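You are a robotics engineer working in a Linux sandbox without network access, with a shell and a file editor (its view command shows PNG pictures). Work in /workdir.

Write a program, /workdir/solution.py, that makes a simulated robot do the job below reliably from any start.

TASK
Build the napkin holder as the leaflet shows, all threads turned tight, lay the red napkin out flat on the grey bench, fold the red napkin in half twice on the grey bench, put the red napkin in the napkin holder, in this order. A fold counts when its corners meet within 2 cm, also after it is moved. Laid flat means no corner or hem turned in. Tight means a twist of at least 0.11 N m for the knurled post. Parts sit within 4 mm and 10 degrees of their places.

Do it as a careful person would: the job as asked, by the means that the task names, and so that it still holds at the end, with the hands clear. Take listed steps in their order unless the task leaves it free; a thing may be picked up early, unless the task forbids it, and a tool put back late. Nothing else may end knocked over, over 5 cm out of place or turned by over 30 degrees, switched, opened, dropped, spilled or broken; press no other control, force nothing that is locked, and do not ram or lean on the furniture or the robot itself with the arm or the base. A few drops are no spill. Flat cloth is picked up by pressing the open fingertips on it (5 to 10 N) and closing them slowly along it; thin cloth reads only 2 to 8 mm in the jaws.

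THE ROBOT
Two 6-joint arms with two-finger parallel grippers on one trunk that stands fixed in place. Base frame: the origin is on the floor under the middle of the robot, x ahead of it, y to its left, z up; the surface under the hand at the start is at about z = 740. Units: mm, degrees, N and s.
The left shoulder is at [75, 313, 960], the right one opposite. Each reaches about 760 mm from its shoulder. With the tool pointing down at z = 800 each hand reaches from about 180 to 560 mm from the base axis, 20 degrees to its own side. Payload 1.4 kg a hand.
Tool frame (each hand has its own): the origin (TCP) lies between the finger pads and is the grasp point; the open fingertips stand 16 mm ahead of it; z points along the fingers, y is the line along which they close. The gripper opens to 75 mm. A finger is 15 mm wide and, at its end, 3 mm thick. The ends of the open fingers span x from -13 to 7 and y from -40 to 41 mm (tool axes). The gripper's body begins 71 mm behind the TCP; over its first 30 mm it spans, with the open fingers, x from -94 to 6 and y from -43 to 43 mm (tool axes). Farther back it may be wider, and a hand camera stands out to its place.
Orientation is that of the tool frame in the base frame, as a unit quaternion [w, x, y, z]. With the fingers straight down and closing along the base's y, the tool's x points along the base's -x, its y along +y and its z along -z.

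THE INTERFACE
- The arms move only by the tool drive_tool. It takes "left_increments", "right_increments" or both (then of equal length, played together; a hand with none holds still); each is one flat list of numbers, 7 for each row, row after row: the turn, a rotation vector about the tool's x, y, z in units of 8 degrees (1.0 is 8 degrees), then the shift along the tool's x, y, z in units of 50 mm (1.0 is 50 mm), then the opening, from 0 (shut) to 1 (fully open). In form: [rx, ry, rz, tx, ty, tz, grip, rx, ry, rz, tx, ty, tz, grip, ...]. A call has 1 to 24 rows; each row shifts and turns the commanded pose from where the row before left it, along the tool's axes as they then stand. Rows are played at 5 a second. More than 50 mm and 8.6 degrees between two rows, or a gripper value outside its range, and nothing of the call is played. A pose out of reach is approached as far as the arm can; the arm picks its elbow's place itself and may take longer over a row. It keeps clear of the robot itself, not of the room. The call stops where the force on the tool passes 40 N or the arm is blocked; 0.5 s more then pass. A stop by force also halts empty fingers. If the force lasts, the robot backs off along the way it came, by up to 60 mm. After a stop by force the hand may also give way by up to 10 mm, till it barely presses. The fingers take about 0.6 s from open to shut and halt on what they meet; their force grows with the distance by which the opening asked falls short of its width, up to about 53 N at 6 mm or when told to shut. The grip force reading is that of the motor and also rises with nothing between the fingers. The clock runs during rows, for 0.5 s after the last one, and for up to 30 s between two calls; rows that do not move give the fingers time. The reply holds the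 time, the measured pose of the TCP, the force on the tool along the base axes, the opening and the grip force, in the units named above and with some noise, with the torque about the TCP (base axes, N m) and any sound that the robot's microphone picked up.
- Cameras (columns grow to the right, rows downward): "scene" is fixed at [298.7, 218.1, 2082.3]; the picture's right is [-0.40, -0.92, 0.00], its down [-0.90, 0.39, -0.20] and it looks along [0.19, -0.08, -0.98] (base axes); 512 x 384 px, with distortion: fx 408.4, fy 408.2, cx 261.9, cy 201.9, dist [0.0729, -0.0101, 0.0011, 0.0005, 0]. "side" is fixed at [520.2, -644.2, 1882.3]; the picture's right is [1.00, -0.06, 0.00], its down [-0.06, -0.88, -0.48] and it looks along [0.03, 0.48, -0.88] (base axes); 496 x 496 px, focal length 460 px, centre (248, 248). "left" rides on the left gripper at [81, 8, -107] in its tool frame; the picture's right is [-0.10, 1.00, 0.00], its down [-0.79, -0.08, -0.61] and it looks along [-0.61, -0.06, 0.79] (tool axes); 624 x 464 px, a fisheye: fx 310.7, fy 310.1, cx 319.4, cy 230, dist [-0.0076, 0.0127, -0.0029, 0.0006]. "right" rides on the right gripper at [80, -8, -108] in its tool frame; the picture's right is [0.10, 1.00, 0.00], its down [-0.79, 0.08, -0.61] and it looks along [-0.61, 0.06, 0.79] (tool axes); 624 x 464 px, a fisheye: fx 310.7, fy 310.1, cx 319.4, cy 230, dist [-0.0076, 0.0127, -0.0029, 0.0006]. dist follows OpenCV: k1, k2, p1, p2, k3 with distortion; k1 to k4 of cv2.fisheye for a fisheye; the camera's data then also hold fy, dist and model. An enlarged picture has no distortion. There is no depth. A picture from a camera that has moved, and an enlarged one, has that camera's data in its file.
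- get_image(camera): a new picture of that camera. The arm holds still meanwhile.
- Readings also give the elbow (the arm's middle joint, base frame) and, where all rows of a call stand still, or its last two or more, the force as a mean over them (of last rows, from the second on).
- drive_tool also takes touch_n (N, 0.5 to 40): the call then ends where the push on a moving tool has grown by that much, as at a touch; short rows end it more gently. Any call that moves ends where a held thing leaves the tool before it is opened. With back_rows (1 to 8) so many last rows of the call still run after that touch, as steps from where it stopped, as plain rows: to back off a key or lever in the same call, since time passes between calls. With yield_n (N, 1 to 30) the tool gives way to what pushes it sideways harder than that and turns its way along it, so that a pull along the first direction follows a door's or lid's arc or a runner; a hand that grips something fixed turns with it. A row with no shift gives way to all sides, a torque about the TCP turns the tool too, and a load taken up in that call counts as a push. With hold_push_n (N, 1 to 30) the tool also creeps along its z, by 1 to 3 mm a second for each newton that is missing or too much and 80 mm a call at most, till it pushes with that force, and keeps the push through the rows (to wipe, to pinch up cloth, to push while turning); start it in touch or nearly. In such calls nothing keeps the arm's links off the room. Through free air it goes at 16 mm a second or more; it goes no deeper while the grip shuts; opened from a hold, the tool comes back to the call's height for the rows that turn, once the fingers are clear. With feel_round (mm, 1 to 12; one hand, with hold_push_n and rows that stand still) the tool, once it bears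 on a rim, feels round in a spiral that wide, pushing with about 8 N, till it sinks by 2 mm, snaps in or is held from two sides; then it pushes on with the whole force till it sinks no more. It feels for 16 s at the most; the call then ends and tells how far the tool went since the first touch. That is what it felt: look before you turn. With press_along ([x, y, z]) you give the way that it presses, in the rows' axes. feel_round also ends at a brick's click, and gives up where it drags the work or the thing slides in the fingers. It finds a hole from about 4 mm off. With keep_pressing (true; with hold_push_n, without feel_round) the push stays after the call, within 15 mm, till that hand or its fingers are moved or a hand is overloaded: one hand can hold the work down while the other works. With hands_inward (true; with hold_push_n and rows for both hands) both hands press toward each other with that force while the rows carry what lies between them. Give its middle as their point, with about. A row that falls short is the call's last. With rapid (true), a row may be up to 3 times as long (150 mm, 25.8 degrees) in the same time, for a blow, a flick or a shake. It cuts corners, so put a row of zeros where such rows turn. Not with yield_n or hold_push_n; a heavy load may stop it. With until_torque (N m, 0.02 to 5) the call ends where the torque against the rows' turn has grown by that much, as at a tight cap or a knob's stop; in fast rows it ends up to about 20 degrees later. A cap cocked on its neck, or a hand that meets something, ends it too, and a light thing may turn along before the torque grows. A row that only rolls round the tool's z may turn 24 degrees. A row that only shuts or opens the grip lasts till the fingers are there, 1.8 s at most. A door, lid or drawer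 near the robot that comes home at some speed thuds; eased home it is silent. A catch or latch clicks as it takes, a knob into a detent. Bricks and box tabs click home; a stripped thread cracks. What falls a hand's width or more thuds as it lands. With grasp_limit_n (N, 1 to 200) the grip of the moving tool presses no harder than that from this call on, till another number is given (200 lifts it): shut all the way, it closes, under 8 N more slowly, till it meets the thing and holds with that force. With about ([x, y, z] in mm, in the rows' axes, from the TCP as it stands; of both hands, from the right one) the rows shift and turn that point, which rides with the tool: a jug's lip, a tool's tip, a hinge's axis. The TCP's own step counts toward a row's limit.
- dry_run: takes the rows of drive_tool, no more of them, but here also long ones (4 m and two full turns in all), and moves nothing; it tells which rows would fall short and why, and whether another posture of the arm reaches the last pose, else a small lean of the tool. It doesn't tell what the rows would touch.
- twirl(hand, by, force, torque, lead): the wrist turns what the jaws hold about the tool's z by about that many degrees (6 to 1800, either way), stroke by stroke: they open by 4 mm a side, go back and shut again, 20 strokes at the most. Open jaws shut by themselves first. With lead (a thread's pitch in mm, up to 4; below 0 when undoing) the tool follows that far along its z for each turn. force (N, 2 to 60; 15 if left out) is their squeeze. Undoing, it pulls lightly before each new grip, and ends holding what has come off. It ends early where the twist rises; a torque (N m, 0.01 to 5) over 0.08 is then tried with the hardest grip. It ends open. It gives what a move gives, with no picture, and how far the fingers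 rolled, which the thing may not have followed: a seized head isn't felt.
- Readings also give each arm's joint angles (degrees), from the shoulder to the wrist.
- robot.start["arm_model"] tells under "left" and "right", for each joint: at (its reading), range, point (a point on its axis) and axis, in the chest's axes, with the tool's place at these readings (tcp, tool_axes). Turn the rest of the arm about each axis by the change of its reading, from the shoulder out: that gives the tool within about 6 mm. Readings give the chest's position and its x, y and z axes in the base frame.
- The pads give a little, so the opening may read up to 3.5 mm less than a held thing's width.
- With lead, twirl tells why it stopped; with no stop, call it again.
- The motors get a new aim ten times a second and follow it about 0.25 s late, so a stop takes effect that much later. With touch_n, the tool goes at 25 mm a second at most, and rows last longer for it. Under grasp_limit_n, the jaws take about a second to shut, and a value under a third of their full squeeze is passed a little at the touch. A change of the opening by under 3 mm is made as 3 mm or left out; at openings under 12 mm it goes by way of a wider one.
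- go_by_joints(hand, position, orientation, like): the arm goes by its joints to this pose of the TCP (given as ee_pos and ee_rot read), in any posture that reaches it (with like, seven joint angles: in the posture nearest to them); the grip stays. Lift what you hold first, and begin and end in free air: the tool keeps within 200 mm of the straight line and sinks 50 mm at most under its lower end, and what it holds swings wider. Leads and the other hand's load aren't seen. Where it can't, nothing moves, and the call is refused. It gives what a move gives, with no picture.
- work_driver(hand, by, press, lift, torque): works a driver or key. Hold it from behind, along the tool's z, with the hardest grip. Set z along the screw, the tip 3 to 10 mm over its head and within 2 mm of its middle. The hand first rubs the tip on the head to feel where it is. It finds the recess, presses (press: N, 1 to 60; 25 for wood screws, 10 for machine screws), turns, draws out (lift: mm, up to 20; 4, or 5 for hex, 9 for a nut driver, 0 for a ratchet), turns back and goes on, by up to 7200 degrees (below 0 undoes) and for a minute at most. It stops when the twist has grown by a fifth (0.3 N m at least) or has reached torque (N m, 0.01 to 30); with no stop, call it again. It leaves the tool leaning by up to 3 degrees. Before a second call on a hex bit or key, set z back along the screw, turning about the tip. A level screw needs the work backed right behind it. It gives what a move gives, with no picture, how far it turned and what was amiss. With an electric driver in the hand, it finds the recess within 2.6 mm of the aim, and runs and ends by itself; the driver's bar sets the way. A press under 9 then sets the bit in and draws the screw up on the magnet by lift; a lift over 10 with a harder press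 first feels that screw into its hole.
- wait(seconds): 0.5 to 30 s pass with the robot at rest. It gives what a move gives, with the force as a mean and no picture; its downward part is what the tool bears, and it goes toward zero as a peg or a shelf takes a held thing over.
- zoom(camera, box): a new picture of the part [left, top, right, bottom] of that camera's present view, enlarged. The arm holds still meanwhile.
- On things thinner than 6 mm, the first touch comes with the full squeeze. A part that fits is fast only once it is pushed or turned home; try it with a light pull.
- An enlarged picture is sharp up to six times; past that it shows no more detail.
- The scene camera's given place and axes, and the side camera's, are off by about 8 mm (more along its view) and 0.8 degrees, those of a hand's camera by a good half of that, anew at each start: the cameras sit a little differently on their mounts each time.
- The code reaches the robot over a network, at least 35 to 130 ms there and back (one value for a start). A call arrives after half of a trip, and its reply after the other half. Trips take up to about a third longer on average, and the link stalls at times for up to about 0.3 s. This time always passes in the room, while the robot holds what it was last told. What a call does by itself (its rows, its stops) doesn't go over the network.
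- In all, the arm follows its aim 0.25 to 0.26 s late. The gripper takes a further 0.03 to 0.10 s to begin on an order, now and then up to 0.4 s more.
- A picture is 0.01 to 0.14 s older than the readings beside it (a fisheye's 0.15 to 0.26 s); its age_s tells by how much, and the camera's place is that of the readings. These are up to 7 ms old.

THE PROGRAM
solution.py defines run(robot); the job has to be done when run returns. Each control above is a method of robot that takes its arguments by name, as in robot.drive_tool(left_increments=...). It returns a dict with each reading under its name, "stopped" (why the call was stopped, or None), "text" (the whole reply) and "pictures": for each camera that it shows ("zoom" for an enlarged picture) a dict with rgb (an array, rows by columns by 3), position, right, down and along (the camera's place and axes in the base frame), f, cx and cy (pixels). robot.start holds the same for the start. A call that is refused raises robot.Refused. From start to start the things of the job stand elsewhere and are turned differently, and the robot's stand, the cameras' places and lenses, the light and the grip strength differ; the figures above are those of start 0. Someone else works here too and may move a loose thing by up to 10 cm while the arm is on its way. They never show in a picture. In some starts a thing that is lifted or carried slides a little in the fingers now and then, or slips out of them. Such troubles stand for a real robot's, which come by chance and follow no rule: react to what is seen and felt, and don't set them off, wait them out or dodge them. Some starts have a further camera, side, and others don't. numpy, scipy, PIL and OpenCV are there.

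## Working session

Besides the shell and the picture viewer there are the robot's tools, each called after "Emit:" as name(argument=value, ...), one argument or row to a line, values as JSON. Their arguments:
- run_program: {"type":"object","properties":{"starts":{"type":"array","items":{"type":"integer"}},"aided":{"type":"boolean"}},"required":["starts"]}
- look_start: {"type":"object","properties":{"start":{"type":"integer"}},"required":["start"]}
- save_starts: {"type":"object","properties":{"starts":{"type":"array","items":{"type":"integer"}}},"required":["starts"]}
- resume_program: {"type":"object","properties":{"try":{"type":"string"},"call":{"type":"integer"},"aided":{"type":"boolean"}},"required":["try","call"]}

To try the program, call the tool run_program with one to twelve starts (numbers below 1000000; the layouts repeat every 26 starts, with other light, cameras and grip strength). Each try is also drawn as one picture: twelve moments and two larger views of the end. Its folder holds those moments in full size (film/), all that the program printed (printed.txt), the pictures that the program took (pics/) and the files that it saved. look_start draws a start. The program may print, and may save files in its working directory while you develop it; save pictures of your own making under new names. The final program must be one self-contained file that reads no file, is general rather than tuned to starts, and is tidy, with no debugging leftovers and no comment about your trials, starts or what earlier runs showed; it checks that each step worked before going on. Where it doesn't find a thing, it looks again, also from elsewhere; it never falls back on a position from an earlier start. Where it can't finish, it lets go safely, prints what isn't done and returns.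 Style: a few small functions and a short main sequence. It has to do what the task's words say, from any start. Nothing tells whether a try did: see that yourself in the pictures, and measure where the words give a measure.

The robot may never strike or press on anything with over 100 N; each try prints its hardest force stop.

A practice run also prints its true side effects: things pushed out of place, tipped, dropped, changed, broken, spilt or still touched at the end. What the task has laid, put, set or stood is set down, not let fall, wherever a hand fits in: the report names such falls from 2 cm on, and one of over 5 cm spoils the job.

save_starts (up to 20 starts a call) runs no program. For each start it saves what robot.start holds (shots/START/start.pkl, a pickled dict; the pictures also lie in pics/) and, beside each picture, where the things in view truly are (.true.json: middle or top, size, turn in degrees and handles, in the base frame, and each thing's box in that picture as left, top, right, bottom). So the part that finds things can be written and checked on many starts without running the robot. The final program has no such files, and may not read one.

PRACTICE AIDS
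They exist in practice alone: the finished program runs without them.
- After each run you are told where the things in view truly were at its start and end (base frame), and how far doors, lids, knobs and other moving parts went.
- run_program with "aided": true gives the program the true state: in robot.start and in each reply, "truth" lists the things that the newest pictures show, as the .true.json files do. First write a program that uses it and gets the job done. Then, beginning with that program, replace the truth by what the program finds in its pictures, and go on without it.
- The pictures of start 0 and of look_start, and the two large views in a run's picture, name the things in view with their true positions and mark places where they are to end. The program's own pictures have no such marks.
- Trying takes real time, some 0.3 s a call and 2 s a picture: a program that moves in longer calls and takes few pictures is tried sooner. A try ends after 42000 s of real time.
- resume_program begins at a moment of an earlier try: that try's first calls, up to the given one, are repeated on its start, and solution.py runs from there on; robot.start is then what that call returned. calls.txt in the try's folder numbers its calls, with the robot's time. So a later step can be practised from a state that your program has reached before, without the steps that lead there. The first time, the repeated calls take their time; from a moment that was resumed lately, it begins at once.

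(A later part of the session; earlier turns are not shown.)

```bash
cd /workdir; ./py - <<'E'
s=open('src/h_handling.py').read()
head=s[:s.index('Pinch = collections')]
head=head.replace("PINCH_OPENING, PINCH_PRESS = 38.0, 12.0","PINCH_OPENING, PINCH_PRESS, PLEAT = 42.0, 12.0, 1.1  # jaws that are closer than PLEAT hold no pleat")
a=head.index("HEM_PULL ="); b=head.index("ROUGH_PULL =")
head=head[:a]+"""HEM_PULL = [(1.1, 1.09, 40), (1.1, 1.02, 40), (0.73, 0.91, 36), (0.42, 0.63, 25), (0.17, 0.33, 12),
            (0.07, 0.22, 7), (0.07, 0.14, 5), (0.15, 0.03, 3), (0.15, 0.01, 0), (0, 0.01, 0)]
"""+head[b:]
body='''Pinch = collections.namedtuple("Pinch", "place closing cost exact skew", defaults=(0.0, True, 0.0))  # skew: of the cloth there, to the ridge


class Carry:
    """A way for the hands to take the napkin by a ridge and bring that through `stops`. `pinches` gives the choices for each of its ends."""

    def __init__(self, room, pinches, inward, widest=0.0):
        self.room, self.grips, self.cost = room, {}, np.inf
        places = np.array([choices[0].place for choices in pinches])
        if len(places) == 2:
            inward = square_to(places[1] - places[0]) * np.sign(square_to(places[1] - places[0]) @ inward)
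        self.start = flat_pose(*places.mean(0), heading(inward), CLOTH_Z)
        self.span = self.width = norm(places[-1] - places[0])
        self.widest = max(widest, self.span) * (len(places) - 1)
        self.pinches = {np.sign(square_to(inward) @ (choices[0].place - places.mean(0))): choices for choices in pinches}
        self.shifts = dict.fromkeys(room.rig.hands, 0.0)

    def tools(self, hand, sign, pinch, grip, span):
        righting = swivel(Z, -pinch.skew * np.clip(np.arange(len(self.stops) - 1) / 2, 0, 1))
        tools, leans = within_reach(hand, self.stops[1:] @ shift(y=sign * span / 2) @ righting @ grip)
        return np.r_[[self.start @ shift(y=sign * self.span / 2) @ grip], tools], leans

    def ways(self, hand, sign, most=5):
        """The cheapest ways in which a hand can carry one end: (cost, tool poses, pinch, grip)."""
        found = []
        options = [(pinch.cost + abs(lean) / 6, pinch, flat_pose(*pinch.place, heading(pinch.closing), CLOTH_Z) @ turn(X, lean) @ turn(Z, yaw) @ DOWN @ pose(-FINGERTIPS))
                   for pinch in self.pinches[sign] for lean in (0, 10, -10, 20, -20, 30, -30, 40, -40) for yaw in (90, -90)]
        for cost, pinch, tool in sorted(options, key=lambda option: option[0]):
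            if len(found) < most and hand.slack(tool) > 2.5:
                grip = inv(self.start @ shift(y=sign * self.span / 2)) @ tool
                tools, leans = (np.concatenate(part) for part in zip(*[self.tools(hand, sign, pinch, grip, span) for span in {self.span, self.widest}]))
                margin = hand.slack(tools).min()
                if margin > 1:
                    margin = min(margin, self.room.clearance(hand, moved(tools, 8 * Z), PINCH_OPENING, other=False).min())
                if margin > 1:
                    found.append((cost + leans.max() / 6 + leans[-1] / 4 + 2 * max(0, 5 - margin), tools, pinch, grip))
        return found

    def plan(self, hand=None):
        """Choose the grips, for both hands or for the given one; the cost stays infinite where there are none."""
        hands = [hand] if hand else self.room.rig.hands
        signs = [0] if hand else [hand.side * np.sign(self.stops[:, 1, 1].sum()) for hand in hands]
        for ways in itertools.product(*[self.ways(hand, sign) for hand, sign in zip(hands, signs)]):
            cost = sum(way[0] for way in ways)
            if cost < self.cost and len(ways) == 2:
                gap = hands_apart(self.room.rig, ways[0][1], ways[1][1])
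                cost += np.inf if gap < 6 else max(0, 25 - gap) / 2
            if cost < self.cost:
                self.cost, self.grips = cost, {hand: (sign, *way[2:]) for hand, sign, way in zip(hands, signs, ways)}
        return self

    def paths(self, first, last=None):
        return {hand: moved(self.tools(hand, *grip, self.width)[0][first:last], self.shifts[hand]) for hand, grip in self.grips.items()}


class Drape(Carry):
    """Pinch the napkin, lift it till it hangs, and pull it out on the bench."""

    def __init__(self, room, pinches, inward, end, depth, pull, widest=0.0):
        super().__init__(room, pinches, inward, widest)
        self.end, self.pull = end, pull
        hang, height = end @ shift(pull[0][0] * depth), pull[0][1] * depth + 45
        lift = [blend(self.start, hang, share) @ shift(z=z) @ turn(Y, -share * pull[0][2])
                for share, z in ((0, 0), (0, 50), (0.2, 0.55 * height), (0.4, height), (0.7, height), (1, height))]
        self.stops = np.array(lift + [end @ shift(x * depth, 0, z * depth) @ turn(Y, -lean) for x, z, lean in pull])

    def held(self):
        return all(hand.width > PLEAT for hand in self.grips)

    def play(self, cloth):
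        rig = self.room.rig
        self.shifts = pinch_up(self.room, cloth, {hand: (path[0], self.grips[hand][1]) for hand, path in self.paths(0, 1).items()})
        print("   lift", sweep(rig, self.paths(1, 6), 40), [hand.width for hand in self.grips])
        if self.widest > self.span and self.held():
            self.stretch()
        sweep(rig, self.paths(6, 7))
        rig.update(rig.robot.wait(seconds=1.0))
        watch_hang(self)
        sweep(rig, self.paths(7, 8), 15)
        print("   pull", rig.drive({hand: [(tool, 0) for tool in path] for hand, path in self.paths(8, 11).items()}, rapid=True))
        print("   down", sweep(rig, self.paths(11), 14), [hand.width for hand in self.grips])
        if self.pull is not FOLD_PULL:
            rig.drive({hand: [(moved(hand.aim, -width / 2 * self.end[:3, 0]), width) for width in (13, 26, 40, 55)] for hand in self.grips})
        else:
            rig.drive({hand: [(backed(hand.aim, by), width) for by, width in ((0, 14), (15, 22), (40, 22))] for hand in self.grips})
        sweep(rig, {hand: [moved(hand.aim, 25 * Z), path[0]] for hand, path in self.paths(9, 10).items()}, 45)

    def stretch(self):
        """Move the hands apart till the soft arms begin to lag, as the cloth between them comes taut."""
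        left, right = self.room.rig.hands
        lags = [norm(at(left.aim) - at(right.aim)) - norm(at(left.pose) - at(right.pose))]
        while self.width < self.widest and self.held() and lags[-1] < min(lags) + 7:
            self.width = min(self.width + 12, self.widest)
            sweep(self.room.rig, self.paths(5, 6))
            lags.append(norm(at(left.aim) - at(right.aim)) - norm(at(left.pose) - at(right.pose)))
        self.width -= max(0, lags[-1] - min(lags) - 5)
        print("   stretch", round(self.span), round(self.width), np.round(lags), left.width, right.width)


class Slide(Carry):
    """Press a fingertip of each hand on the napkin, and turn and shift it on the bench."""

    def __init__(self, room, start, end, span):
        spots = carry(start, [(0, span / 2, 0), (0, -span / 2, 0)])[:, :2]
        super().__init__(room, [[Pinch(spot, way) for way in start[:2, :2].T] for spot in spots], start[:2, 0])
        self.stops = np.array([blend(start, end, share) for share in np.linspace(0, 1, 17)])

    def play(self, cloth):
        rig, paths = self.room.rig, self.paths(0)
        for hand, path in paths.items():
            travel(self.room, hand, moved(path[0], 45 * Z), 0)
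        sweep(rig, {hand: [moved(path[0], 8 * Z)] for hand, path in paths.items()}, 20)
        rig.drive({hand: [(hand.pushing(tool, -4 * Z, FINGERTIPS), 0) for tool in [path[0]] * 3 + list(path) + [path[-1]]] for hand, path in paths.items()})
        sweep(rig, {hand: [moved(path[-1], rise * Z) for rise in (3, 10, 50)] for hand, path in paths.items()}, 20)


def watch_hang(drape):
    pass


def pinch_up(room, cloth, targets):
    """Pinch a pleat with each hand at its (tool pose, pinch); returns by how much the hands' own cameras corrected these."""
    rig, shifts = room.rig, {hand: np.zeros(3) for hand in targets}
    for hand, (tool, _) in targets.items():
        travel(room, hand, moved(tool, 45 * Z), PINCH_OPENING)
    for tilt in (1.5, 3.0, 0.0):
        tools = {hand: moved(tool @ pose(FINGERTIPS) @ turn(X, -tilt * np.sign(tool[:2, 1] @ pinch.closing) * -1) @ pose(-FINGERTIPS), 4 * Z)
                 for hand, (tool, pinch) in targets.items()}
        sweep(rig, {hand: [moved(tool, shifts[hand])] for hand, tool in tools.items()}, 20)
        rig.settle({hand: moved(tool, shifts[hand]) for hand, tool in tools.items()}, 2.0, 1)
        shifts.update({hand: seen_shift(hand, cloth, pinch.place, shifts[hand]) for hand, (_, pinch) in targets.items() if pinch.exact})
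        rig.settle({hand: moved(tool, shifts[hand]) for hand, tool in tools.items()}, 1.3, 3)
        press_and_close(rig, list(tools))
        print("   pinched", tilt, [(hand.name, hand.width) for hand in tools])
        targets = {hand: target for hand, target in targets.items() if hand.width < PLEAT}
        if not targets:
            return shifts
        let_go(rig, targets, 10)
    let_go(rig, shifts, 60)
    raise Mishap("a pinch did not take")


def press_and_close(rig, hands):
    """Press the open fingertips on the cloth and close them slowly, with a jiggle that keeps the joints from sticking."""
    rests = {hand: moved(hand.aim, -6 * Z) for hand in hands}
    pressed = {hand: [hand.pushing(rest, -share * PINCH_PRESS * Z, FINGERTIPS) for share in (0, 0.3, 0.6, 1, 1)] for hand, rest in rests.items()}
    rig.drive({hand: [(tool, PINCH_OPENING) for tool in tools] for hand, tools in pressed.items()})
    widths = [*np.arange(PINCH_OPENING - 5, 11, -5), 0, 0]
    if rig.drive({hand: [(tools[-1] @ shift(0.6 * (i % 2)), width) for i, width in enumerate(widths)] for hand, tools in pressed.items()}):
        rig.drive({hand: [(tools[-1], hand.width)] * 2 + [(tools[-1], 0)] * 3 for hand, tools in pressed.items()})
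    sweep(rig, {hand: [rest] for hand, rest in rests.items()}, 15)


def let_go(rig, hands, height):
    rig.drive({hand: [(moved(hand.aim, rise * Z), width) for rise, width in ((6, 0), (6, PINCH_OPENING), (6, PINCH_OPENING), (height, PINCH_OPENING))] for hand in hands})
'''
open('src/h_handling.py','w').write(head+body)
from sub import sub
sub('h_handling.py',"-tilt * np.sign(tool[:2, 1] @ pinch.closing) * -1","tilt * np.sign(tool[:2, 1] @ pinch.closing)")
s=open('src/g_cloth.py').read(); a=s.index('def seen_shift')
open('src/g_cloth.py','w').write(s[:a]+'''def seen_shift(hand, cloth, place, guess, reach=18):
    """How far the hand's own camera finds the cloth round a place from where the plan has it."""
    view = hand.picture()
    plan = Plan(view, CLOTH_Z, place + guess[:2] - 64, place + guess[:2] + 64, 1.0)
    valid = plan.seen & ~shaded(plan, view, place_balls(hand.pose, hand_balls(hand.width)[:-8]))
    points = np.dstack(np.mgrid[:128 + 2 * reach, :128 + 2 * reach]) + plan.low - reach - guess[:2]
    scores = cv2.matchTemplate(cloth.read(cloth.red, points), cv2.GaussianBlur(redness(plan.logs), (0, 0), 1.5), cv2.TM_CCOEFF_NORMED, mask=np.uint8(valid))
    best = np.unravel_index(np.nan_to_num(scores).argmax(), scores.shape)
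    print("   seen", hand.name, reach - np.array(best), scores[best], valid.mean())
    return guess + np.r_[reach - np.array(best), 0.0] * (scores[best] > 0.75)
''')
sub('i_napkin.py',"Drape(room, pinches, *way, NAPKIN - 2 * SIDE_INSET)","Drape(room, pinches, *way, NAPKIN)")
open('src/i_napkin.py','a').write('''

def middle_pinch(cloth, middle, inward, inset):
    """The pinch astride the stripe that runs in from the middle of an edge."""
    along = square_to(inward) * np.sign(square_to(inward)[0])
    spots = middle + np.arange(-20, 21)[:, None] * along
    reds = sum(cloth.read(cloth.red, spots + depth * inward) for depth in range(16, 40, 3))
    line = spots[ndimage.gaussian_filter1d(reds, 2.5).argmin()] + np.arange(-5, 60)[:, None] * inward
    return Pinch(line[np.argmax(cloth.read(cloth.depth, line) >= inset)], along)


def plan_fold(room, cloth, second):
    """Lift the napkin by its middle line, so that the halves hang side by side, and pull them out together."""
    frame, size = cloth.rectangle()
    across = 0 if second else np.abs(frame[1, :2]).argmax()
    way, depth = frame[:2, across], (NAPKIN - PINCH_OPENING) / 2
    pinches = [[middle_pinch(cloth, at(frame)[:2] + s * size[across] / 2 * way, -s * way, SIDE_INSET + 3 * second)] for s in (1, -1)]
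    footprint = (NAPKIN / 2,) * 2 if second else (NAPKIN, NAPKIN + 30)
    drapes = []
    for yaw in heading(room.bench[:, 0]) + np.array([0, 180]):
        middle = free_places(room, footprint, yaw, (390, -30 * second))[0]
        drapes.append(Drape(room, pinches, middle[:2, 0], middle @ shift(NAPKIN / 4 - depth), depth, FOLD_PULL).plan())
        print("   fold", at(middle).round(), yaw, drapes[-1].cost)
    best = min(drapes, key=lambda drape: drape.cost)
    require(best.grips, "the middle of the napkin is out of reach")
    return best


def plan_turn(room, cloth):
    """Turn the once folded napkin till it points at the robot, so that both hands reach the middle of its long edges."""
    start = cloth.rectangle()[0]
    ends = [free_places(room, (NAPKIN / 2, NAPKIN), heading(room.bench[:, 0]) + by, (400, at(start)[1] / 2))[0] for by in (90, -90)]
    slides = [Slide(room, flat_pose(*at(start)[:2], heading(start[:, 0]), CLOTH_Z), end, 200).plan() for end in ends]
    print("   turn", [(at(s.stops[-1]).round(), s.cost) for s in slides])
    best = min(slides, key=lambda slide: slide.cost)
    require(best.grips, "the folded napkin cannot be turned")
    return best
''')
E
python3 build.py; cat > /tmp/t.py <<'E'
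from vc import *
t=flat_pose(400,0,0,742)@turn(Z,90)@DOWN; cl_=np.array([1.,0])
for yaw in (90,-90):
    t=flat_pose(400,0,0,742)@turn(Z,yaw)@DOWN
    u=t@turn(X,1.5*np.sign(t[:2,1]@cl_)); y=u[:3,1]*np.sign(u[0,1]); print('far-up',np.degrees(np.arcsin(y[2])))
import lib
for r,n,name in (('059_start0',142,'r5'),('059_start3',64,'r2'),('059_start5',97,'r4')):
    room=loadck(r,n)[0]; c=cl(r,name); d=plan_fold(room,c,False); print([(h.name,g[1].place.round(),[round(float(np.degrees(np.arccos(-p[2,2])))) for p in d.tools(h,*g,d.span)[0][[0,6,-1]]]) for h,g in d.grips.items()], c.tc.mean(0))
E
./py /tmp/t.py
```

```text
far-up -1.5000000000000002
far-up -1.5000000000000002
   fold [440. 110. 742.] 0.0 3.75
   fold [440. 110. 742.] 180.0 20.416666666666664
[('left', array([429., 287.]), [0, 15, 30]), ('right', array([427., -64.]), [0, 29, 30])] [430.45 115.23]
   fold [460.  40. 742.] 0.0 2.5
   fold [460.  40. 742.] 180.0 21.875
[('left', array([461., 214.]), [0, 17, 30]), ('right', array([ 460., -137.]), [0, 20, 30])] [460.47  39.82]
   fold [510.  50. 742.] 0.0 5.833333333333334
   fold [510.  50. 742.] 180.0 29.166666666666668
[('left', array([491., 215.]), [0, 27, 30]), ('right', array([ 496., -136.]), [0, 30, 30])] [493.1   42.71]
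```

```bash
cd /workdir; cat dev/built.py; cat > dev/foldplan.py <<'E'
from built import *
import lib,sys,time
lib.print=lambda *a,**k:None
class Fake:
    def __init__(s,T,size): s.T,s.size=T,np.array(size,float)
    def rectangle(s): return s.T,s.size
def mp(cloth,middle,inward,inset): return Pinch(middle+inset*inward, square_to(inward)*np.sign(square_to(inward)[0]))
lib.middle_pinch=mp
def L(d): return ' '.join(f"{h.name[0]}{[round(float(np.degrees(np.arccos(-p[2,2])))) for p in d.tools(h,*g,d.span)[0][[0,6,-1]]]}" for h,g in d.grips.items())
if __name__=='__main__':
  for i in [int(a) for a in sys.argv[1:]] or sorted(BUILT):
    room=built(i); room.heap=[]; t=time.time(); yaw=heading(room.bench[:,0])
    T,m=free_places(room,(NAPKIN,NAPKIN),yaw,(410,20)); out=f'{i}: flat {at(T)[:2].round()} m{m:.0f}'
    try:
        d=plan_fold(room,Fake(T,(368,369)),False); S=d.end@shift(163-92); out+=f' | f1 {d.cost:.0f} {at(S)[:2].round()}'
        s=plan_turn(room,Fake(S,(184,368))); S=s.stops[-1]; out+=f' | turn {s.cost:.0f} {heading(S[:,0]):.0f} {at(S)[:2].round()} m{min(bench_room(room,carry(p,box((-92,92),(-184,184),(0,)))).min() for p in s.stops):.0f} {L(s)}'
        d=plan_fold(room,Fake(S,(184,368)),True); out+=f' | f2 {d.cost:.0f} {heading(d.end[:,0]):.0f} {at(d.end)[:2].round()} {L(d)}'
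    except Mishap as e: out+=f' {e}'
    print(out, f'{time.time()-t:.0f}s')
E
./py dev/foldplan.py
```

```text
from util import *
import glob,re
BUILT={4:('052',464),2:('052',459),13:('052',575),0:('052',519),20:('053',463),1:('053',576),3:('053',849),5:('053',507),6:('053',549),9:('050',498),10:('054',470),12:('054',478),17:('054',527),22:('054',558),23:('055',605),25:('055',568),15:('056',430),11:('057',477),7:('057',486),8:('058',581),14:('058',984),19:('058',589),16:('058',553),21:('058',492),24:('058',490)}
def built(i):
    r,n=BUILT[i]; room=ck(f'{r}_start{i}',n); room.mishaps=0; room.chance=np.random.default_rng(0); return room
def floor_map(room,k=0.35):
    pts=np.dstack(np.meshgrid(np.arange(100,950,1/k),np.arange(-760,720,1/k),[745.],indexing='ij'))
    im=np.full(pts.shape,255,np.uint8); im[within(pts,room.bench,BENCH_SIZE/2)]=200
    im[within(pts,room.holder,HOLDER_HALF)]=(220,170,90); im[within(pts,room.board,BOARD_HALF)]=(200,150,70)
    for b in room.heap: im[b.distance(pts)<0]=(220,90,90)
    for b in room.clutter: im[b.distance(pts)<0]=(60,160,160) if b.half[2]<100 else (90,90,200)
    for x in (270,640): im[int((x-100)*k)]=0
    return im
if __name__=='__main__':
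    ims=[];lab=[]
    for i in sorted(BUILT):
        try: ims.append(floor_map(built(i),0.25)); lab.append(str(i))
        except Exception as e: print(i,repr(e))
    mont(ims,'/workdir/a.png',5,1,lab)
0: flat [450.  70.] m21 | f1 4 [450.  90.] | turn 15 90 [450.  40.] m-1 l[20, 20, 20] r[30, 30, 37] | f2 7 0 [329.  20.] l[20, 25, 36] r[10, 20, 31] 1s
1: flat [430. 120.] m8 | f1 3 [400. 120.] | turn 16 87 [400.  60.] m-29 l[0, 0, 0] r[20, 20, 26] | f2 10 -3 [319. 134.] l[10, 18, 31] r[20, 32, 36] 1s
2: flat [450.  90.] m21 | f1 4 [460. 110.] | turn 9 90 [450.  50.] m2 l[10, 10, 10] r[40, 40, 41] | f2 7 0 [329.  40.] l[10, 18, 31] r[30, 33, 41] 1s
3: flat [520. 290.] m11 the middle of the napkin is out of reach 0s
4: flat [440.  60.] m17 | f1 8 [440. 270.] the folded napkin cannot be turned 1s
5: flat [510.  70.] m21 | f1 8 [510.  80.] the folded napkin cannot be turned 1s
6: flat [410. -10.] m26 | f1 0 [400. -10.] the folded napkin cannot be turned 1s
7: flat [410. 110.] m21 | f1 8 [ 380. -240.] the folded napkin cannot be turned 1s
8: flat [420.  90.] m51 | f1 1 [390.  70.] | turn 15 90 [400.  30.] m0 l[10, 10, 10] r[30, 30, 30] | f2 10 0 [329.  70.] l[10, 18, 31] r[20, 27, 36] 2s
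9: flat [410.  10.] m33 | f1 0 [390.  10.] the folded napkin cannot be turned 1s
10: flat [410.  20.] m31 | f1 0 [400.  20.] the folded napkin cannot be turned 1s
11: flat [490. -20.] m21 | f1 5 [490. -30.] | turn 15 -90 [490. -20.] m-1 l[40, 40, 44] r[10, 10, 10] | f2 8 0 [329. -30.] l[10, 20, 31] r[20, 25, 36] 1s
12: flat [410. 100.] m27 | f1 3 [420. 100.] | turn 10 90 [400.  50.] m3 l[0, 0, 0] r[30, 30, 32] | f2 8 0 [339. 100.] l[10, 18, 31] r[30, 38, 41] 1s
13: flat [460.  80.] m9 | f1 3 [450.  80.] | turn 15 90 [460.  40.] m-17 l[20, 20, 20] r[20, 20, 27] | f2 9 0 [319.   0.] l[10, 18, 31] r[20, 25, 36] 2s
14: flat [410. 120.] m30 | f1 2 [400. 120.] | turn 8 90 [400.  60.] m-1 l[10, 10, 10] r[30, 30, 32] | f2 11 0 [339. 120.] l[10, 18, 31] r[20, 34, 36] 1s
15: flat [420.  10.] m11 | f1 13 [450. 200.] the folded napkin cannot be turned 1s
16: flat [490.  20.] m21 | f1 5 [490.   0.] | turn 17 -90 [490.   0.] m-1 l[40, 40, 46] r[10, 10, 10] | f2 7 0 [329. -30.] l[10, 23, 31] r[20, 25, 36] 1s
17: flat [420. 200.] m19 | f1 19 [ 420. -160.] the folded napkin cannot be turned 1s
19: flat [400. 100.] m27 | f1 2 [390. 110.] the folded napkin cannot be turned 1s
20: flat [440.  10.] m21 | f1 1 [440. -10.] the folded napkin cannot be turned 1s
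21: flat [410.  20.] m13 | f1 0 [390.  20.] the folded napkin cannot be turned 1s
22: flat [450.  80.] m21 | f1 4 [450.  90.] | turn 10 90 [450.  40.] m-2 l[0, 0, 0] r[40, 40, 43] | f2 7 0 [319.  10.] l[10, 18, 31] r[30, 33, 41] 1s
23: flat [400. 100.] m19 | f1 14 [ 380. -270.] the folded napkin cannot be turned 1s
24: flat [450.  40.] m21 | f1 3 [450.  50.] | turn 9 90 [450.  20.] m-1 l[10, 10, 10] r[40, 40, 41] | f2 7 0 [319. -30.] l[20, 25, 36] r[20, 25, 36] 2s
25: flat [510.  60.] m21 | f1 7 [510.  70.] | turn 24 -90 [510.  30.] m-1 l[30, 30, 39] r[20, 20, 20] | f2 7 0 [349. -30.] l[10, 25, 31] r[20, 25, 36] 1s
```

```bash
cd /workdir; ./py dev/built.py; grep -n "def workable" -B2 -A95 src/f_assemble.py
```

```text
503-# ---------------------------------------------------------------- building the holder
504-
505:def workable(room, holder, spare):
506-    """Whether the right hand reaches all the empty seats of the holder at this pose, with some mm to spare."""
507-    hand = room.rig.right
508-    holder = moved(holder, spare * unit((at(holder) - shoulder(hand.side)) * [1, 1, 0]))
509-    for part in room.parts:
510-        if part.kind is POST and not part.fast:
511-            if len(strokes(hand, holder @ part.seat)) < 8:
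512-                return False
513-        elif not part.fast:
514-            tools = ((holder @ part.seat @ part.kind.turns)[:, None] @ part.kind.grips[:part.kind.last]).reshape(-1, 4, 4)
515-            good = (np.minimum(hand.slack(tools), hand.slack(moved(tools, 45 * Z))) > 3) & (tools[:, 2, 2] < -0.7)
516-            if not np.any(good & (trunk_gap(hand, tools, hand_balls(16)) > 5)):
517-                return False
518-    return True
519-
520-
521-def dragged(holder, point, by):
522-    """Where the holder ends when one point of it is dragged."""
523-    lever = point - at(holder)
524-    swing = np.degrees(np.cross(lever, by)[2] / (lever[:2] @ lever[:2] + 170 ** 2))
525-    return pose(point + by) @ turn(Z, swing) @ pose(-point) @ holder
526-
527-
528-def plan_drag(room):
529-    """The socket grip, in the holder's frame, and the shortest drag that bring the holder within reach."""
530-    hand = room.rig.right
531-    sockets = box((-SOCKET_X, SOCKET_X), (-SOCKET_Y, SOCKET_Y), (HOLDER_TOP + 4,))
532-    for far, way, socket in itertools.product(range(20, 181, 15), (180, 160, 200, 140, 220, 120, 240, 100, 260, 80, 280, 0), sockets):
533-        by = far * turn(Z, way)[:3, 0]
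534-        holder = dragged(room.holder, carry(room.holder, socket), by)
535-        rim = carry(holder, box(*[np.linspace(-HOLDER_HALF, HOLDER_HALF, 5)] * 2, (8,)))
536-        if within(rim, room.bench, BENCH_SIZE / 2 + 25).all() and all(block.distance(rim).min() > -10 for block in room.heap) and workable(room, holder, 22):
537-            tools = pose(carry(room.holder, socket)) @ attitudes((0, 15)) @ shift(z=-16)
538-            slack = np.min([hand.slack(t) for t in (tools, backed(tools, LOOK_BACK), moved(tools, by), moved(backed(tools, 45), by))], 0)
539-            tools = tools[slack > 4]
540-            tools = tools[room.clearance(hand, tools, 32, other=False) > 1] if len(tools) else tools
541-            if len(tools):
542-                inward = unit(at(room.holder) - carry(room.holder, socket))
543-                return inv(room.holder) @ tools[np.argmax(-tools[:, :3, 0] @ inward - 10 * tools[:, 2, 2])], by
544-    raise Failed("the holder cannot be brought within reach")
545-
546-
547-def drag_holder(room):
548-    """Pull the holder nearer by one of its sockets."""
549-    hand = room.rig.right
550-    grip, by = plan_drag(room)
551-    print("   drag", at(grip), by)
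552-    travel(room, hand, backed(room.holder @ grip, LOOK_BACK), 50)
553-    tool = sight_holder(room, hand.picture())[0].value @ grip
554-    run_in(hand, tool, 32)
555-    if 11 < hand.jaws(0) < 20:
556-        for goal in hand.line(moved(hand.pose, by), 20, hand.pose) + [moved(hand.pose, by)]:
557-            hand.go(hand.corrected(goal, 0.9, 70), 12)
558-        place_holder(room, dragged(room.holder, carry(tool, (0, 0, 16)), (at(hand.pose) - at(tool)) * [1, 1, 0]))
559-        hand.go(hand.pose)
560-    release(room, hand, 16)
561-    hand.go(backed(hand.aim, 30), opening=50)
562-    sight_holder(room, hand.picture(), reaches=WIDE_SEARCH)
563-
564-
565-def fit_step(room, part):
566-    """Take the next step with a part, from whichever hand has it."""
567-    left, right = room.rig.hands
568-    if not workable(room, room.holder, -4 if right.part or left.part else 4):
569-        if right.part:
570-            put_down(room, right)
571-        drag_holder(room)
572-    elif not left.part and not right.part:
573-        pick_up(room, first_to_take(room, part))
574-    elif part not in (left.part, right.part):
575-        put_down(room, left if left.part else right)
576-    elif left.part:
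577-        pass_on(room, part)
578-    elif not held_well(right):
579-        put_down(room, right)
580-    else:
581-        room.rig.heard = ""
582-        part.fast = {POST: screw_on, RAIL: click_in, PLATE: slot_in}[part.kind](room, part, over_seat(room, part))
583-        place_holder(room, room.holder)
584-    return part.fast
585-
586-
587-def find_again(room, part):
588-    """Look anew at the bench and at the part; a held one that gives trouble is laid down, to be taken afresh."""
589-    relocate(room)
590-    for hand in room.rig.hands:
591-        if hand.part and check_grasp(room, hand) and room.mishaps % 3:
592-            return
593-        if hand.part:
594-            return put_down(room, hand)
595-    search(room, part)
596-
597-
598-def persist(room, what, step, recover, most=10):
599-    """Take steps till one tells that the thing is done; after a mishap, recover first."""
600-    room.mishaps, amiss = 0, False
```

View /workdir/a.png

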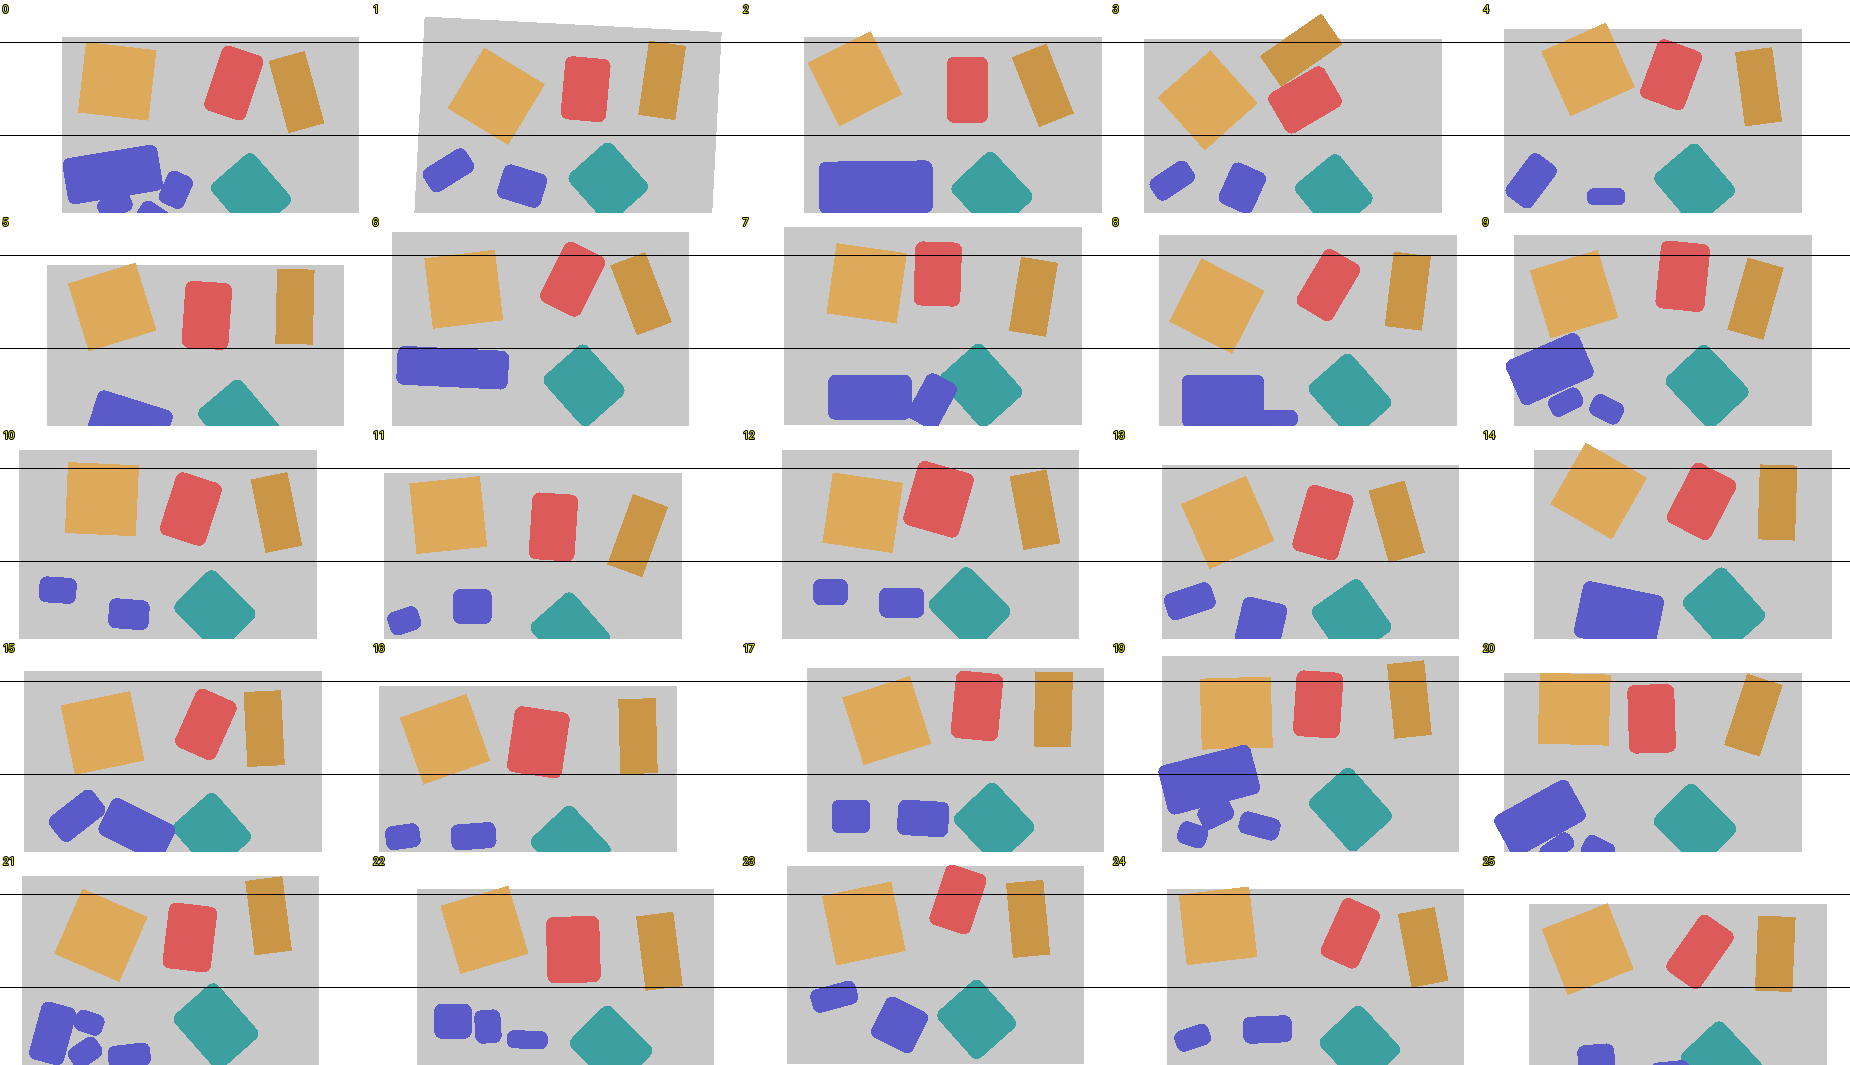

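```bash
cd /workdir; grep -n "^class Block" -A22 src/a_*.py | cut -d- -f3- ; sed -n 596,625p src/f_assemble.py; cat > /tmp/t.py <<'E'
from foldplan import *
for i,c in ((6,(400,-10)),(19,(390,110)),(5,(510,80))):
    room=built(i); room.heap=[]
    for by in (90,-90):
        end=free_places(room,(184,368),by,(400,c[1]/2))[0]; s=Slide(room,flat_pose(*c,0,742),end,200)
        W=[s.ways(h,h.side,40) for h in room.rig.hands]
        print(i,by,at(end),[len(w) for w in W], max([(round(hands_apart(room.rig,a[1],b[1])),round(a[0]+b[0])) for a in W[0] for b in W[1]],default=None))
E
./py /tmp/t.py
```

```text
src/a_zshapes.py:35:class Block:
    """An obstacle: a box about a pose, grown by a radius."""

    def __init__(self, centre, half, radius=0.0):
        self.back, self.half, self.radius = inv(centre), np.asarray(half, float), radius
        self.centre, self.reach = at(centre), norm(self.half) + radius

    def distance(self, points):
        over = np.abs(carry(self.back, points)) - self.half
        return norm(np.maximum(over, 0)) + np.minimum(over.max(-1), 0) - self.radius


def capsule(a, b, radius):
    a, b = np.asarray(a, float), np.asarray(b, float)
    return Block(frame((a + b) / 2, b - a, np.eye(3)[np.abs(b - a).argmin()]), (0, 0, norm(b - a) / 2), radius)


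@functools.lru_cache(64)
def hand_balls(width):
    """Balls (centre, radius) that cover the hand and wrist, in the tool's frame."""
    balls = []
    for z, low, thick in ((14, -7, 3), (7, -12, 4.5), (0, -17, 5.5), (-10, -25, 7.5), (-20, -33, 11.5),
                          (-32, -42, 16), (-46, -56, 22), (-60, -92, 25)):


def persist(room, what, step, recover, most=10):
    """Take steps till one tells that the thing is done; after a mishap, recover first."""
    room.mishaps, amiss = 0, False
    for _ in range(3 * most):
        try:
            if amiss:
                recover()
            amiss = False
            if step():
                return
        except Mishap as mishap:
            print(f"Trying again: {mishap}.")
            room.mishaps, amiss = room.mishaps + 1, True
        if room.mishaps > most:
            break
        checkpoint(room, what)
    raise Failed(f"I could not {what}")


def build_holder(room):
    """Fit the parts in the leaflet's order."""
    list_parts(room)
    for part in room.parts[:2]:
        persist(room, "find both posts", lambda: search(room, part) or True, lambda: relocate(room), 3)
    for part in room.parts:
        persist(room, f"fit a {part.kind.name}", lambda: fit_step(room, part), lambda: find_again(room, part))
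6 90 [400. -10. 742.] [4, 11] (12, 7)
6 -90 [400. -10. 742.] [9, 5] (16, 7)
19 90 [400.  40. 742.] [5, 4] (-9, 4)
19 -90 [400.  40. 742.] [13, 2] (9, 7)
5 90 [510.  40. 742.] [7, 0] None
5 -90 [510.  40. 742.] [7, 1] (22, 22)
```

```bash
cd /workdir; ./py - <<'E'
from sub import sub
sub('h_handling.py',"def ways(self, hand, sign, most=5):","def ways(self, hand, sign, most=9):")
sub('h_handling.py',"""def free_places(room, size, yaw, wanted, count=1):
    \"\"\"Places for a rectangle of cloth, clear of other things and near a wanted point; and how clear the best one is.\"\"\"
""","""def free_place(room, size, yaw, wanted):
    \"\"\"A place for a rectangle of cloth, clear of other things and near a wanted point.\"\"\"
""")
sub('h_handling.py',"""    rim = box(*(np.linspace(-s / 2, s / 2, 11) for s in size), (0,))
    rim = carry(turn(Z, yaw), rim[(np.abs(rim[:, :2]) > np.array(size) / 2 - 1).any(1)])
    middles = box(np.arange(300, 620, 10), np.arange(-300, 300, 10), (CLOTH_Z,))
    margins = bench_room(room, middles[:, None] + rim).min(1)
""","""    spots = carry(turn(Z, yaw), box(*(np.linspace(-s / 2, s / 2, 11) for s in size), (0,)))
    middles = box(np.arange(300, 620, 10), np.arange(-200, 240, 10), (CLOTH_Z,))
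    margins = bench_room(room, middles[:, None] + spots).min(1)
""")
sub('h_handling.py',"""    best = middles[scores.argmax()]
    return flat_pose(*best[:2], yaw, CLOTH_Z), margins[scores.argmax()]
""","""    return flat_pose(*middles[scores.argmax(), :2], yaw, CLOTH_Z)
""")
import re
s=open('src/i_napkin.py').read(); s=s.replace('free_places(','free_place(').replace('))[0] @ shift(NAPKIN','))'+' @ shift(NAPKIN').replace('(440, 30))[0]','(440, 30))').replace('-30 * second))[0]','-30 * second))').replace('/ 2))[0] for by','/ 2)) for by').replace('end, 200)','end, 220)'); open('src/i_napkin.py','w').write(s)
s=open('src/h_handling.py').read()
s=s.replace("""        for ways in itertools.product(*[self.ways(hand, sign) for hand, sign in zip(hands, signs)]):
""","""        for ways in sorted(itertools.product(*map(self.ways, hands, signs)), key=lambda ways: sum(way[0] for way in ways)):
""")
open('src/h_handling.py','w').write(s)
sub('f_assemble.py','''def dragged(holder, point, by):''','''def lane(room, holder):
    """The width of bench that is left for the napkin between the holder and the board."""
    return carry(inv(room.bench) @ room.board, BOARD[0].points)[:, 1].min() - carry(inv(room.bench) @ holder, HOLDER[0].points)[:, 1].max()


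def dragged(holder, point, by):''')
sub('f_assemble.py',"the shortest drag that bring the holder within reach.","the shortest drag that bring the holder within reach and make room for the napkin.")
sub('f_assemble.py',"""    for far, way, socket in itertools.product(range(20, 181, 15), (180, 160, 200, 140, 220, 120, 240, 100, 260, 80, 280, 0), sockets):
""","""    for width, far, way, socket in itertools.product((LANE + 20, LANE - 20, 0), range(20, 181, 15), (180, 160, 200, 140, 220, 120, 240, 100, 260, 80, 280, 0), sockets):
""")
sub('f_assemble.py',"""        if within(rim, room.bench, BENCH_SIZE / 2 + 25).all() and all(block.distance(rim).min() > -10 for block in room.heap) and workable(room, holder, 22):
""","""        free = within(rim, room.bench, BENCH_SIZE / 2 + 25).all() and all(block.distance(rim).min() > -10 for block in room.heap)
        if free and lane(room, holder) > width and workable(room, holder, 22):
""")
sub('f_assemble.py',"""    for part in room.parts:
        persist(room, f"fit a""","""    if lane(room, room.holder) < LANE:
        persist(room, "make room", lambda: drag_holder(room) or True, lambda: relocate(room))
    for part in room.parts:
        persist(room, f"fit a""")
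sub('f_assemble.py',"""# ---------------------------------------------------------------- building the holder

""","""# ---------------------------------------------------------------- building the holder

LANE = 435.0


""")
sub('f_assemble.py','"""Pull the holder nearer by one of its sockets."""','"""Pull the holder along by one of its sockets."""')
s=open('dev/devtail.py').read(); a=s.index('def lane(room)'); b=s.index('_tn = [0]'); open('dev/devtail.py','w').write(s[:a]+s[b:])
s=open('dev/foldplan.py').read()
s=s.replace("T,m=free_places(room,(NAPKIN,NAPKIN),yaw,(410,20));","""
    if i==3: continue
    w=lane(room,room.holder)
    if w<LANE:
        for p in room.parts: p.fast=False
        parts=room.parts; ob=room.obstacles; room.obstacles=lambda without=(): ob(parts)
        g,by=plan_drag(room); room.obstacles=ob; print('   drag',round(w),by.round()); place_holder(room,room.holder)
        for p in room.parts: p.fast=True
        place_holder(room,dragged(room.holder,at(room.holder@g),by))
    T=free_place(room,(NAPKIN,NAPKIN),yaw,(410,20)); m=lane(room,room.holder);""").replace("yaw=heading(room.bench[:,0])\n    \n","yaw=heading(room.bench[:,0])\n")
open('dev/foldplan.py','w').write(s)
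E
python3 build.py; ./py dev/foldplan.py | cut -c1-200
```

```text
0: flat [450.  70.] m448 | f1 4 [450.  90.] | turn 16 90 [450.  40.] m-1 l[10, 10, 10] r[30, 30, 38] | f2 7 0 [329.  20.] l[20, 25, 36] r[10, 20, 31] 2s
   drag 379 [-16. -94.   0.]
1: flat [420.  80.] m456 | f1 2 [410.  90.] | turn 6 87 [400.  40.] m1 l[0, 0, 0] r[30, 30, 32] | f2 7 -3 [329.  74.] l[0, 15, 30] r[40, 42, 48] 2s
2: flat [450.  90.] m436 | f1 4 [460. 110.] | turn 11 90 [450.  50.] m2 l[10, 10, 10] r[40, 40, 43] | f2 6 0 [329.  40.] l[20, 25, 36] r[10, 20, 31] 2s
   drag 400 [-40. -69.   0.]
4: flat [420.  20.] m464 | f1 1 [420.  20.] | turn 7 90 [420.  10.] m-1 l[0, 0, 0] r[40, 40, 40] | f2 6 0 [319. -30.] l[10, 18, 31] r[20, 25, 36] 2s
5: flat [510.  70.] m475 | f1 8 [510.  80.] the folded napkin cannot be turned 1s
   drag 428 [-18. -30.   0.]
6: flat [400. -20.] m458 | f1 0 [390. -30.] | turn 7 -90 [400. -20.] m16 l[40, 40, 40] r[0, 0, 0] | f2 7 0 [319. -30.] l[30, 33, 41] r[10, 18, 31] 2s
   drag 408 [ -9. -49.   0.]
7: flat [400.  80.] m457 | f1 1 [390.  80.] the folded napkin cannot be turned 2s
8: flat [420.  90.] m480 | f1 1 [390.  70.] | turn 11 90 [400.  30.] m0 l[0, 0, 0] r[40, 40, 40] | f2 7 0 [329.  70.] l[20, 25, 36] r[10, 25, 31] 2s
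9: flat [410.  10.] m436 | f1 0 [390.  10.] | turn 9 90 [400.   0.] m6 l[0, 0, 0] r[40, 40, 40] | f2 6 0 [319. -10.] l[0, 17, 30] r[30, 33, 41] 2s
10: flat [410.  20.] m446 | f1 0 [400.  20.] | turn 10 90 [400.  10.] m-1 l[0, 0, 0] r[40, 40, 40] | f2 7 0 [319. -10.] l[20, 25, 36] r[20, 25, 36] 2s
11: flat [490. -20.] m480 | f1 5 [490. -30.] | turn 17 -90 [490. -20.] m-1 l[40, 40, 46] r[10, 10, 10] | f2 8 0 [329. -30.] l[0, 22, 30] r[30, 33, 41] 1s
   drag 426 [-18. -30.   0.]
12: flat [420.  80.] m456 | f1 2 [400.  80.] | turn 8 90 [400.  40.] m-1 l[0, 0, 0] r[30, 30, 33] | f2 8 0 [329.  60.] l[10, 18, 31] r[30, 33, 41] 2s
   drag 376 [-14. -79.   0.]
13: flat [460.  20.] m456 | f1 3 [460.  40.] | turn 9 90 [460.  20.] m-1 l[10, 10, 10] r[40, 40, 41] | f2 7 0 [319. -30.] l[30, 33, 41] r[10, 18, 31] 2s
14: flat [410. 120.] m441 | f1 2 [400. 120.] | turn 7 90 [400.  60.] m-1 l[0, 0, 0] r[40, 40, 40] | f2 9 0 [339. 120.] l[20, 25, 36] r[10, 35, 31] 1s
   drag 396 [-11. -64.   0.]
15: flat [430.   0.] m461 | f1 1 [430. -10.] | turn 7 90 [430. -10.] m-1 l[0, 0, 0] r[40, 40, 40] | f2 7 0 [319. -30.] l[10, 23, 31] r[20, 25, 36] 1s
16: flat [490.  20.] m512 | f1 5 [490.   0.] | turn 20 -90 [490.   0.] m-1 l[40, 40, 47] r[10, 10, 10] | f2 7 0 [329. -30.] l[10, 23, 31] r[20, 25, 36] 1s
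   drag 409 [ -9. -49.   0.]
17: flat [430. 170.] m458 | f1 4 [420. 170.] the folded napkin cannot be turned 1s
19: flat [400. 100.] m456 | f1 2 [390. 110.] the folded napkin cannot be turned 2s
20: flat [440.  10.] m453 | f1 1 [440. -10.] | turn 8 -90 [440. -10.] m-1 l[40, 40, 40] r[10, 10, 10] | f2 6 0 [319. -30.] l[10, 18, 31] r[20, 25, 36] 2s
   drag 390 [-40. -69.   0.]
21: flat [410.   0.] m458 | f1 0 [400. -10.] | turn 7 -90 [400. -10.] m-1 l[40, 40, 40] r[0, 0, 0] | f2 6 0 [319. -30.] l[10, 20, 31] r[20, 25, 36] 2s
   drag 430 [-18. -30.   0.]
22: flat [450.  50.] m456 | f1 3 [450.  70.] | turn 9 -90 [450.  30.] m-1 l[30, 30, 31] r[20, 20, 20] | f2 7 0 [319. -10.] l[10, 18, 31] r[30, 33, 41] 2s
   drag 401 [-33. -56.   0.]
23: flat [400.  60.] m457 | f1 1 [390.  70.] | turn 10 90 [400.  20.] m6 l[0, 0, 0] r[40, 40, 40] | f2 7 0 [309.  70.] l[10, 18, 31] r[30, 33, 41] 2s
24: flat [450.  40.] m562 | f1 3 [450.  50.] | turn 10 -90 [450.  20.] m-1 l[30, 30, 33] r[20, 20, 20] | f2 7 0 [319. -30.] l[20, 25, 36] r[20, 25, 36] 2s
25: flat [510.  60.] m485 | f1 7 [510.  70.] the folded napkin cannot be turned 1s
```

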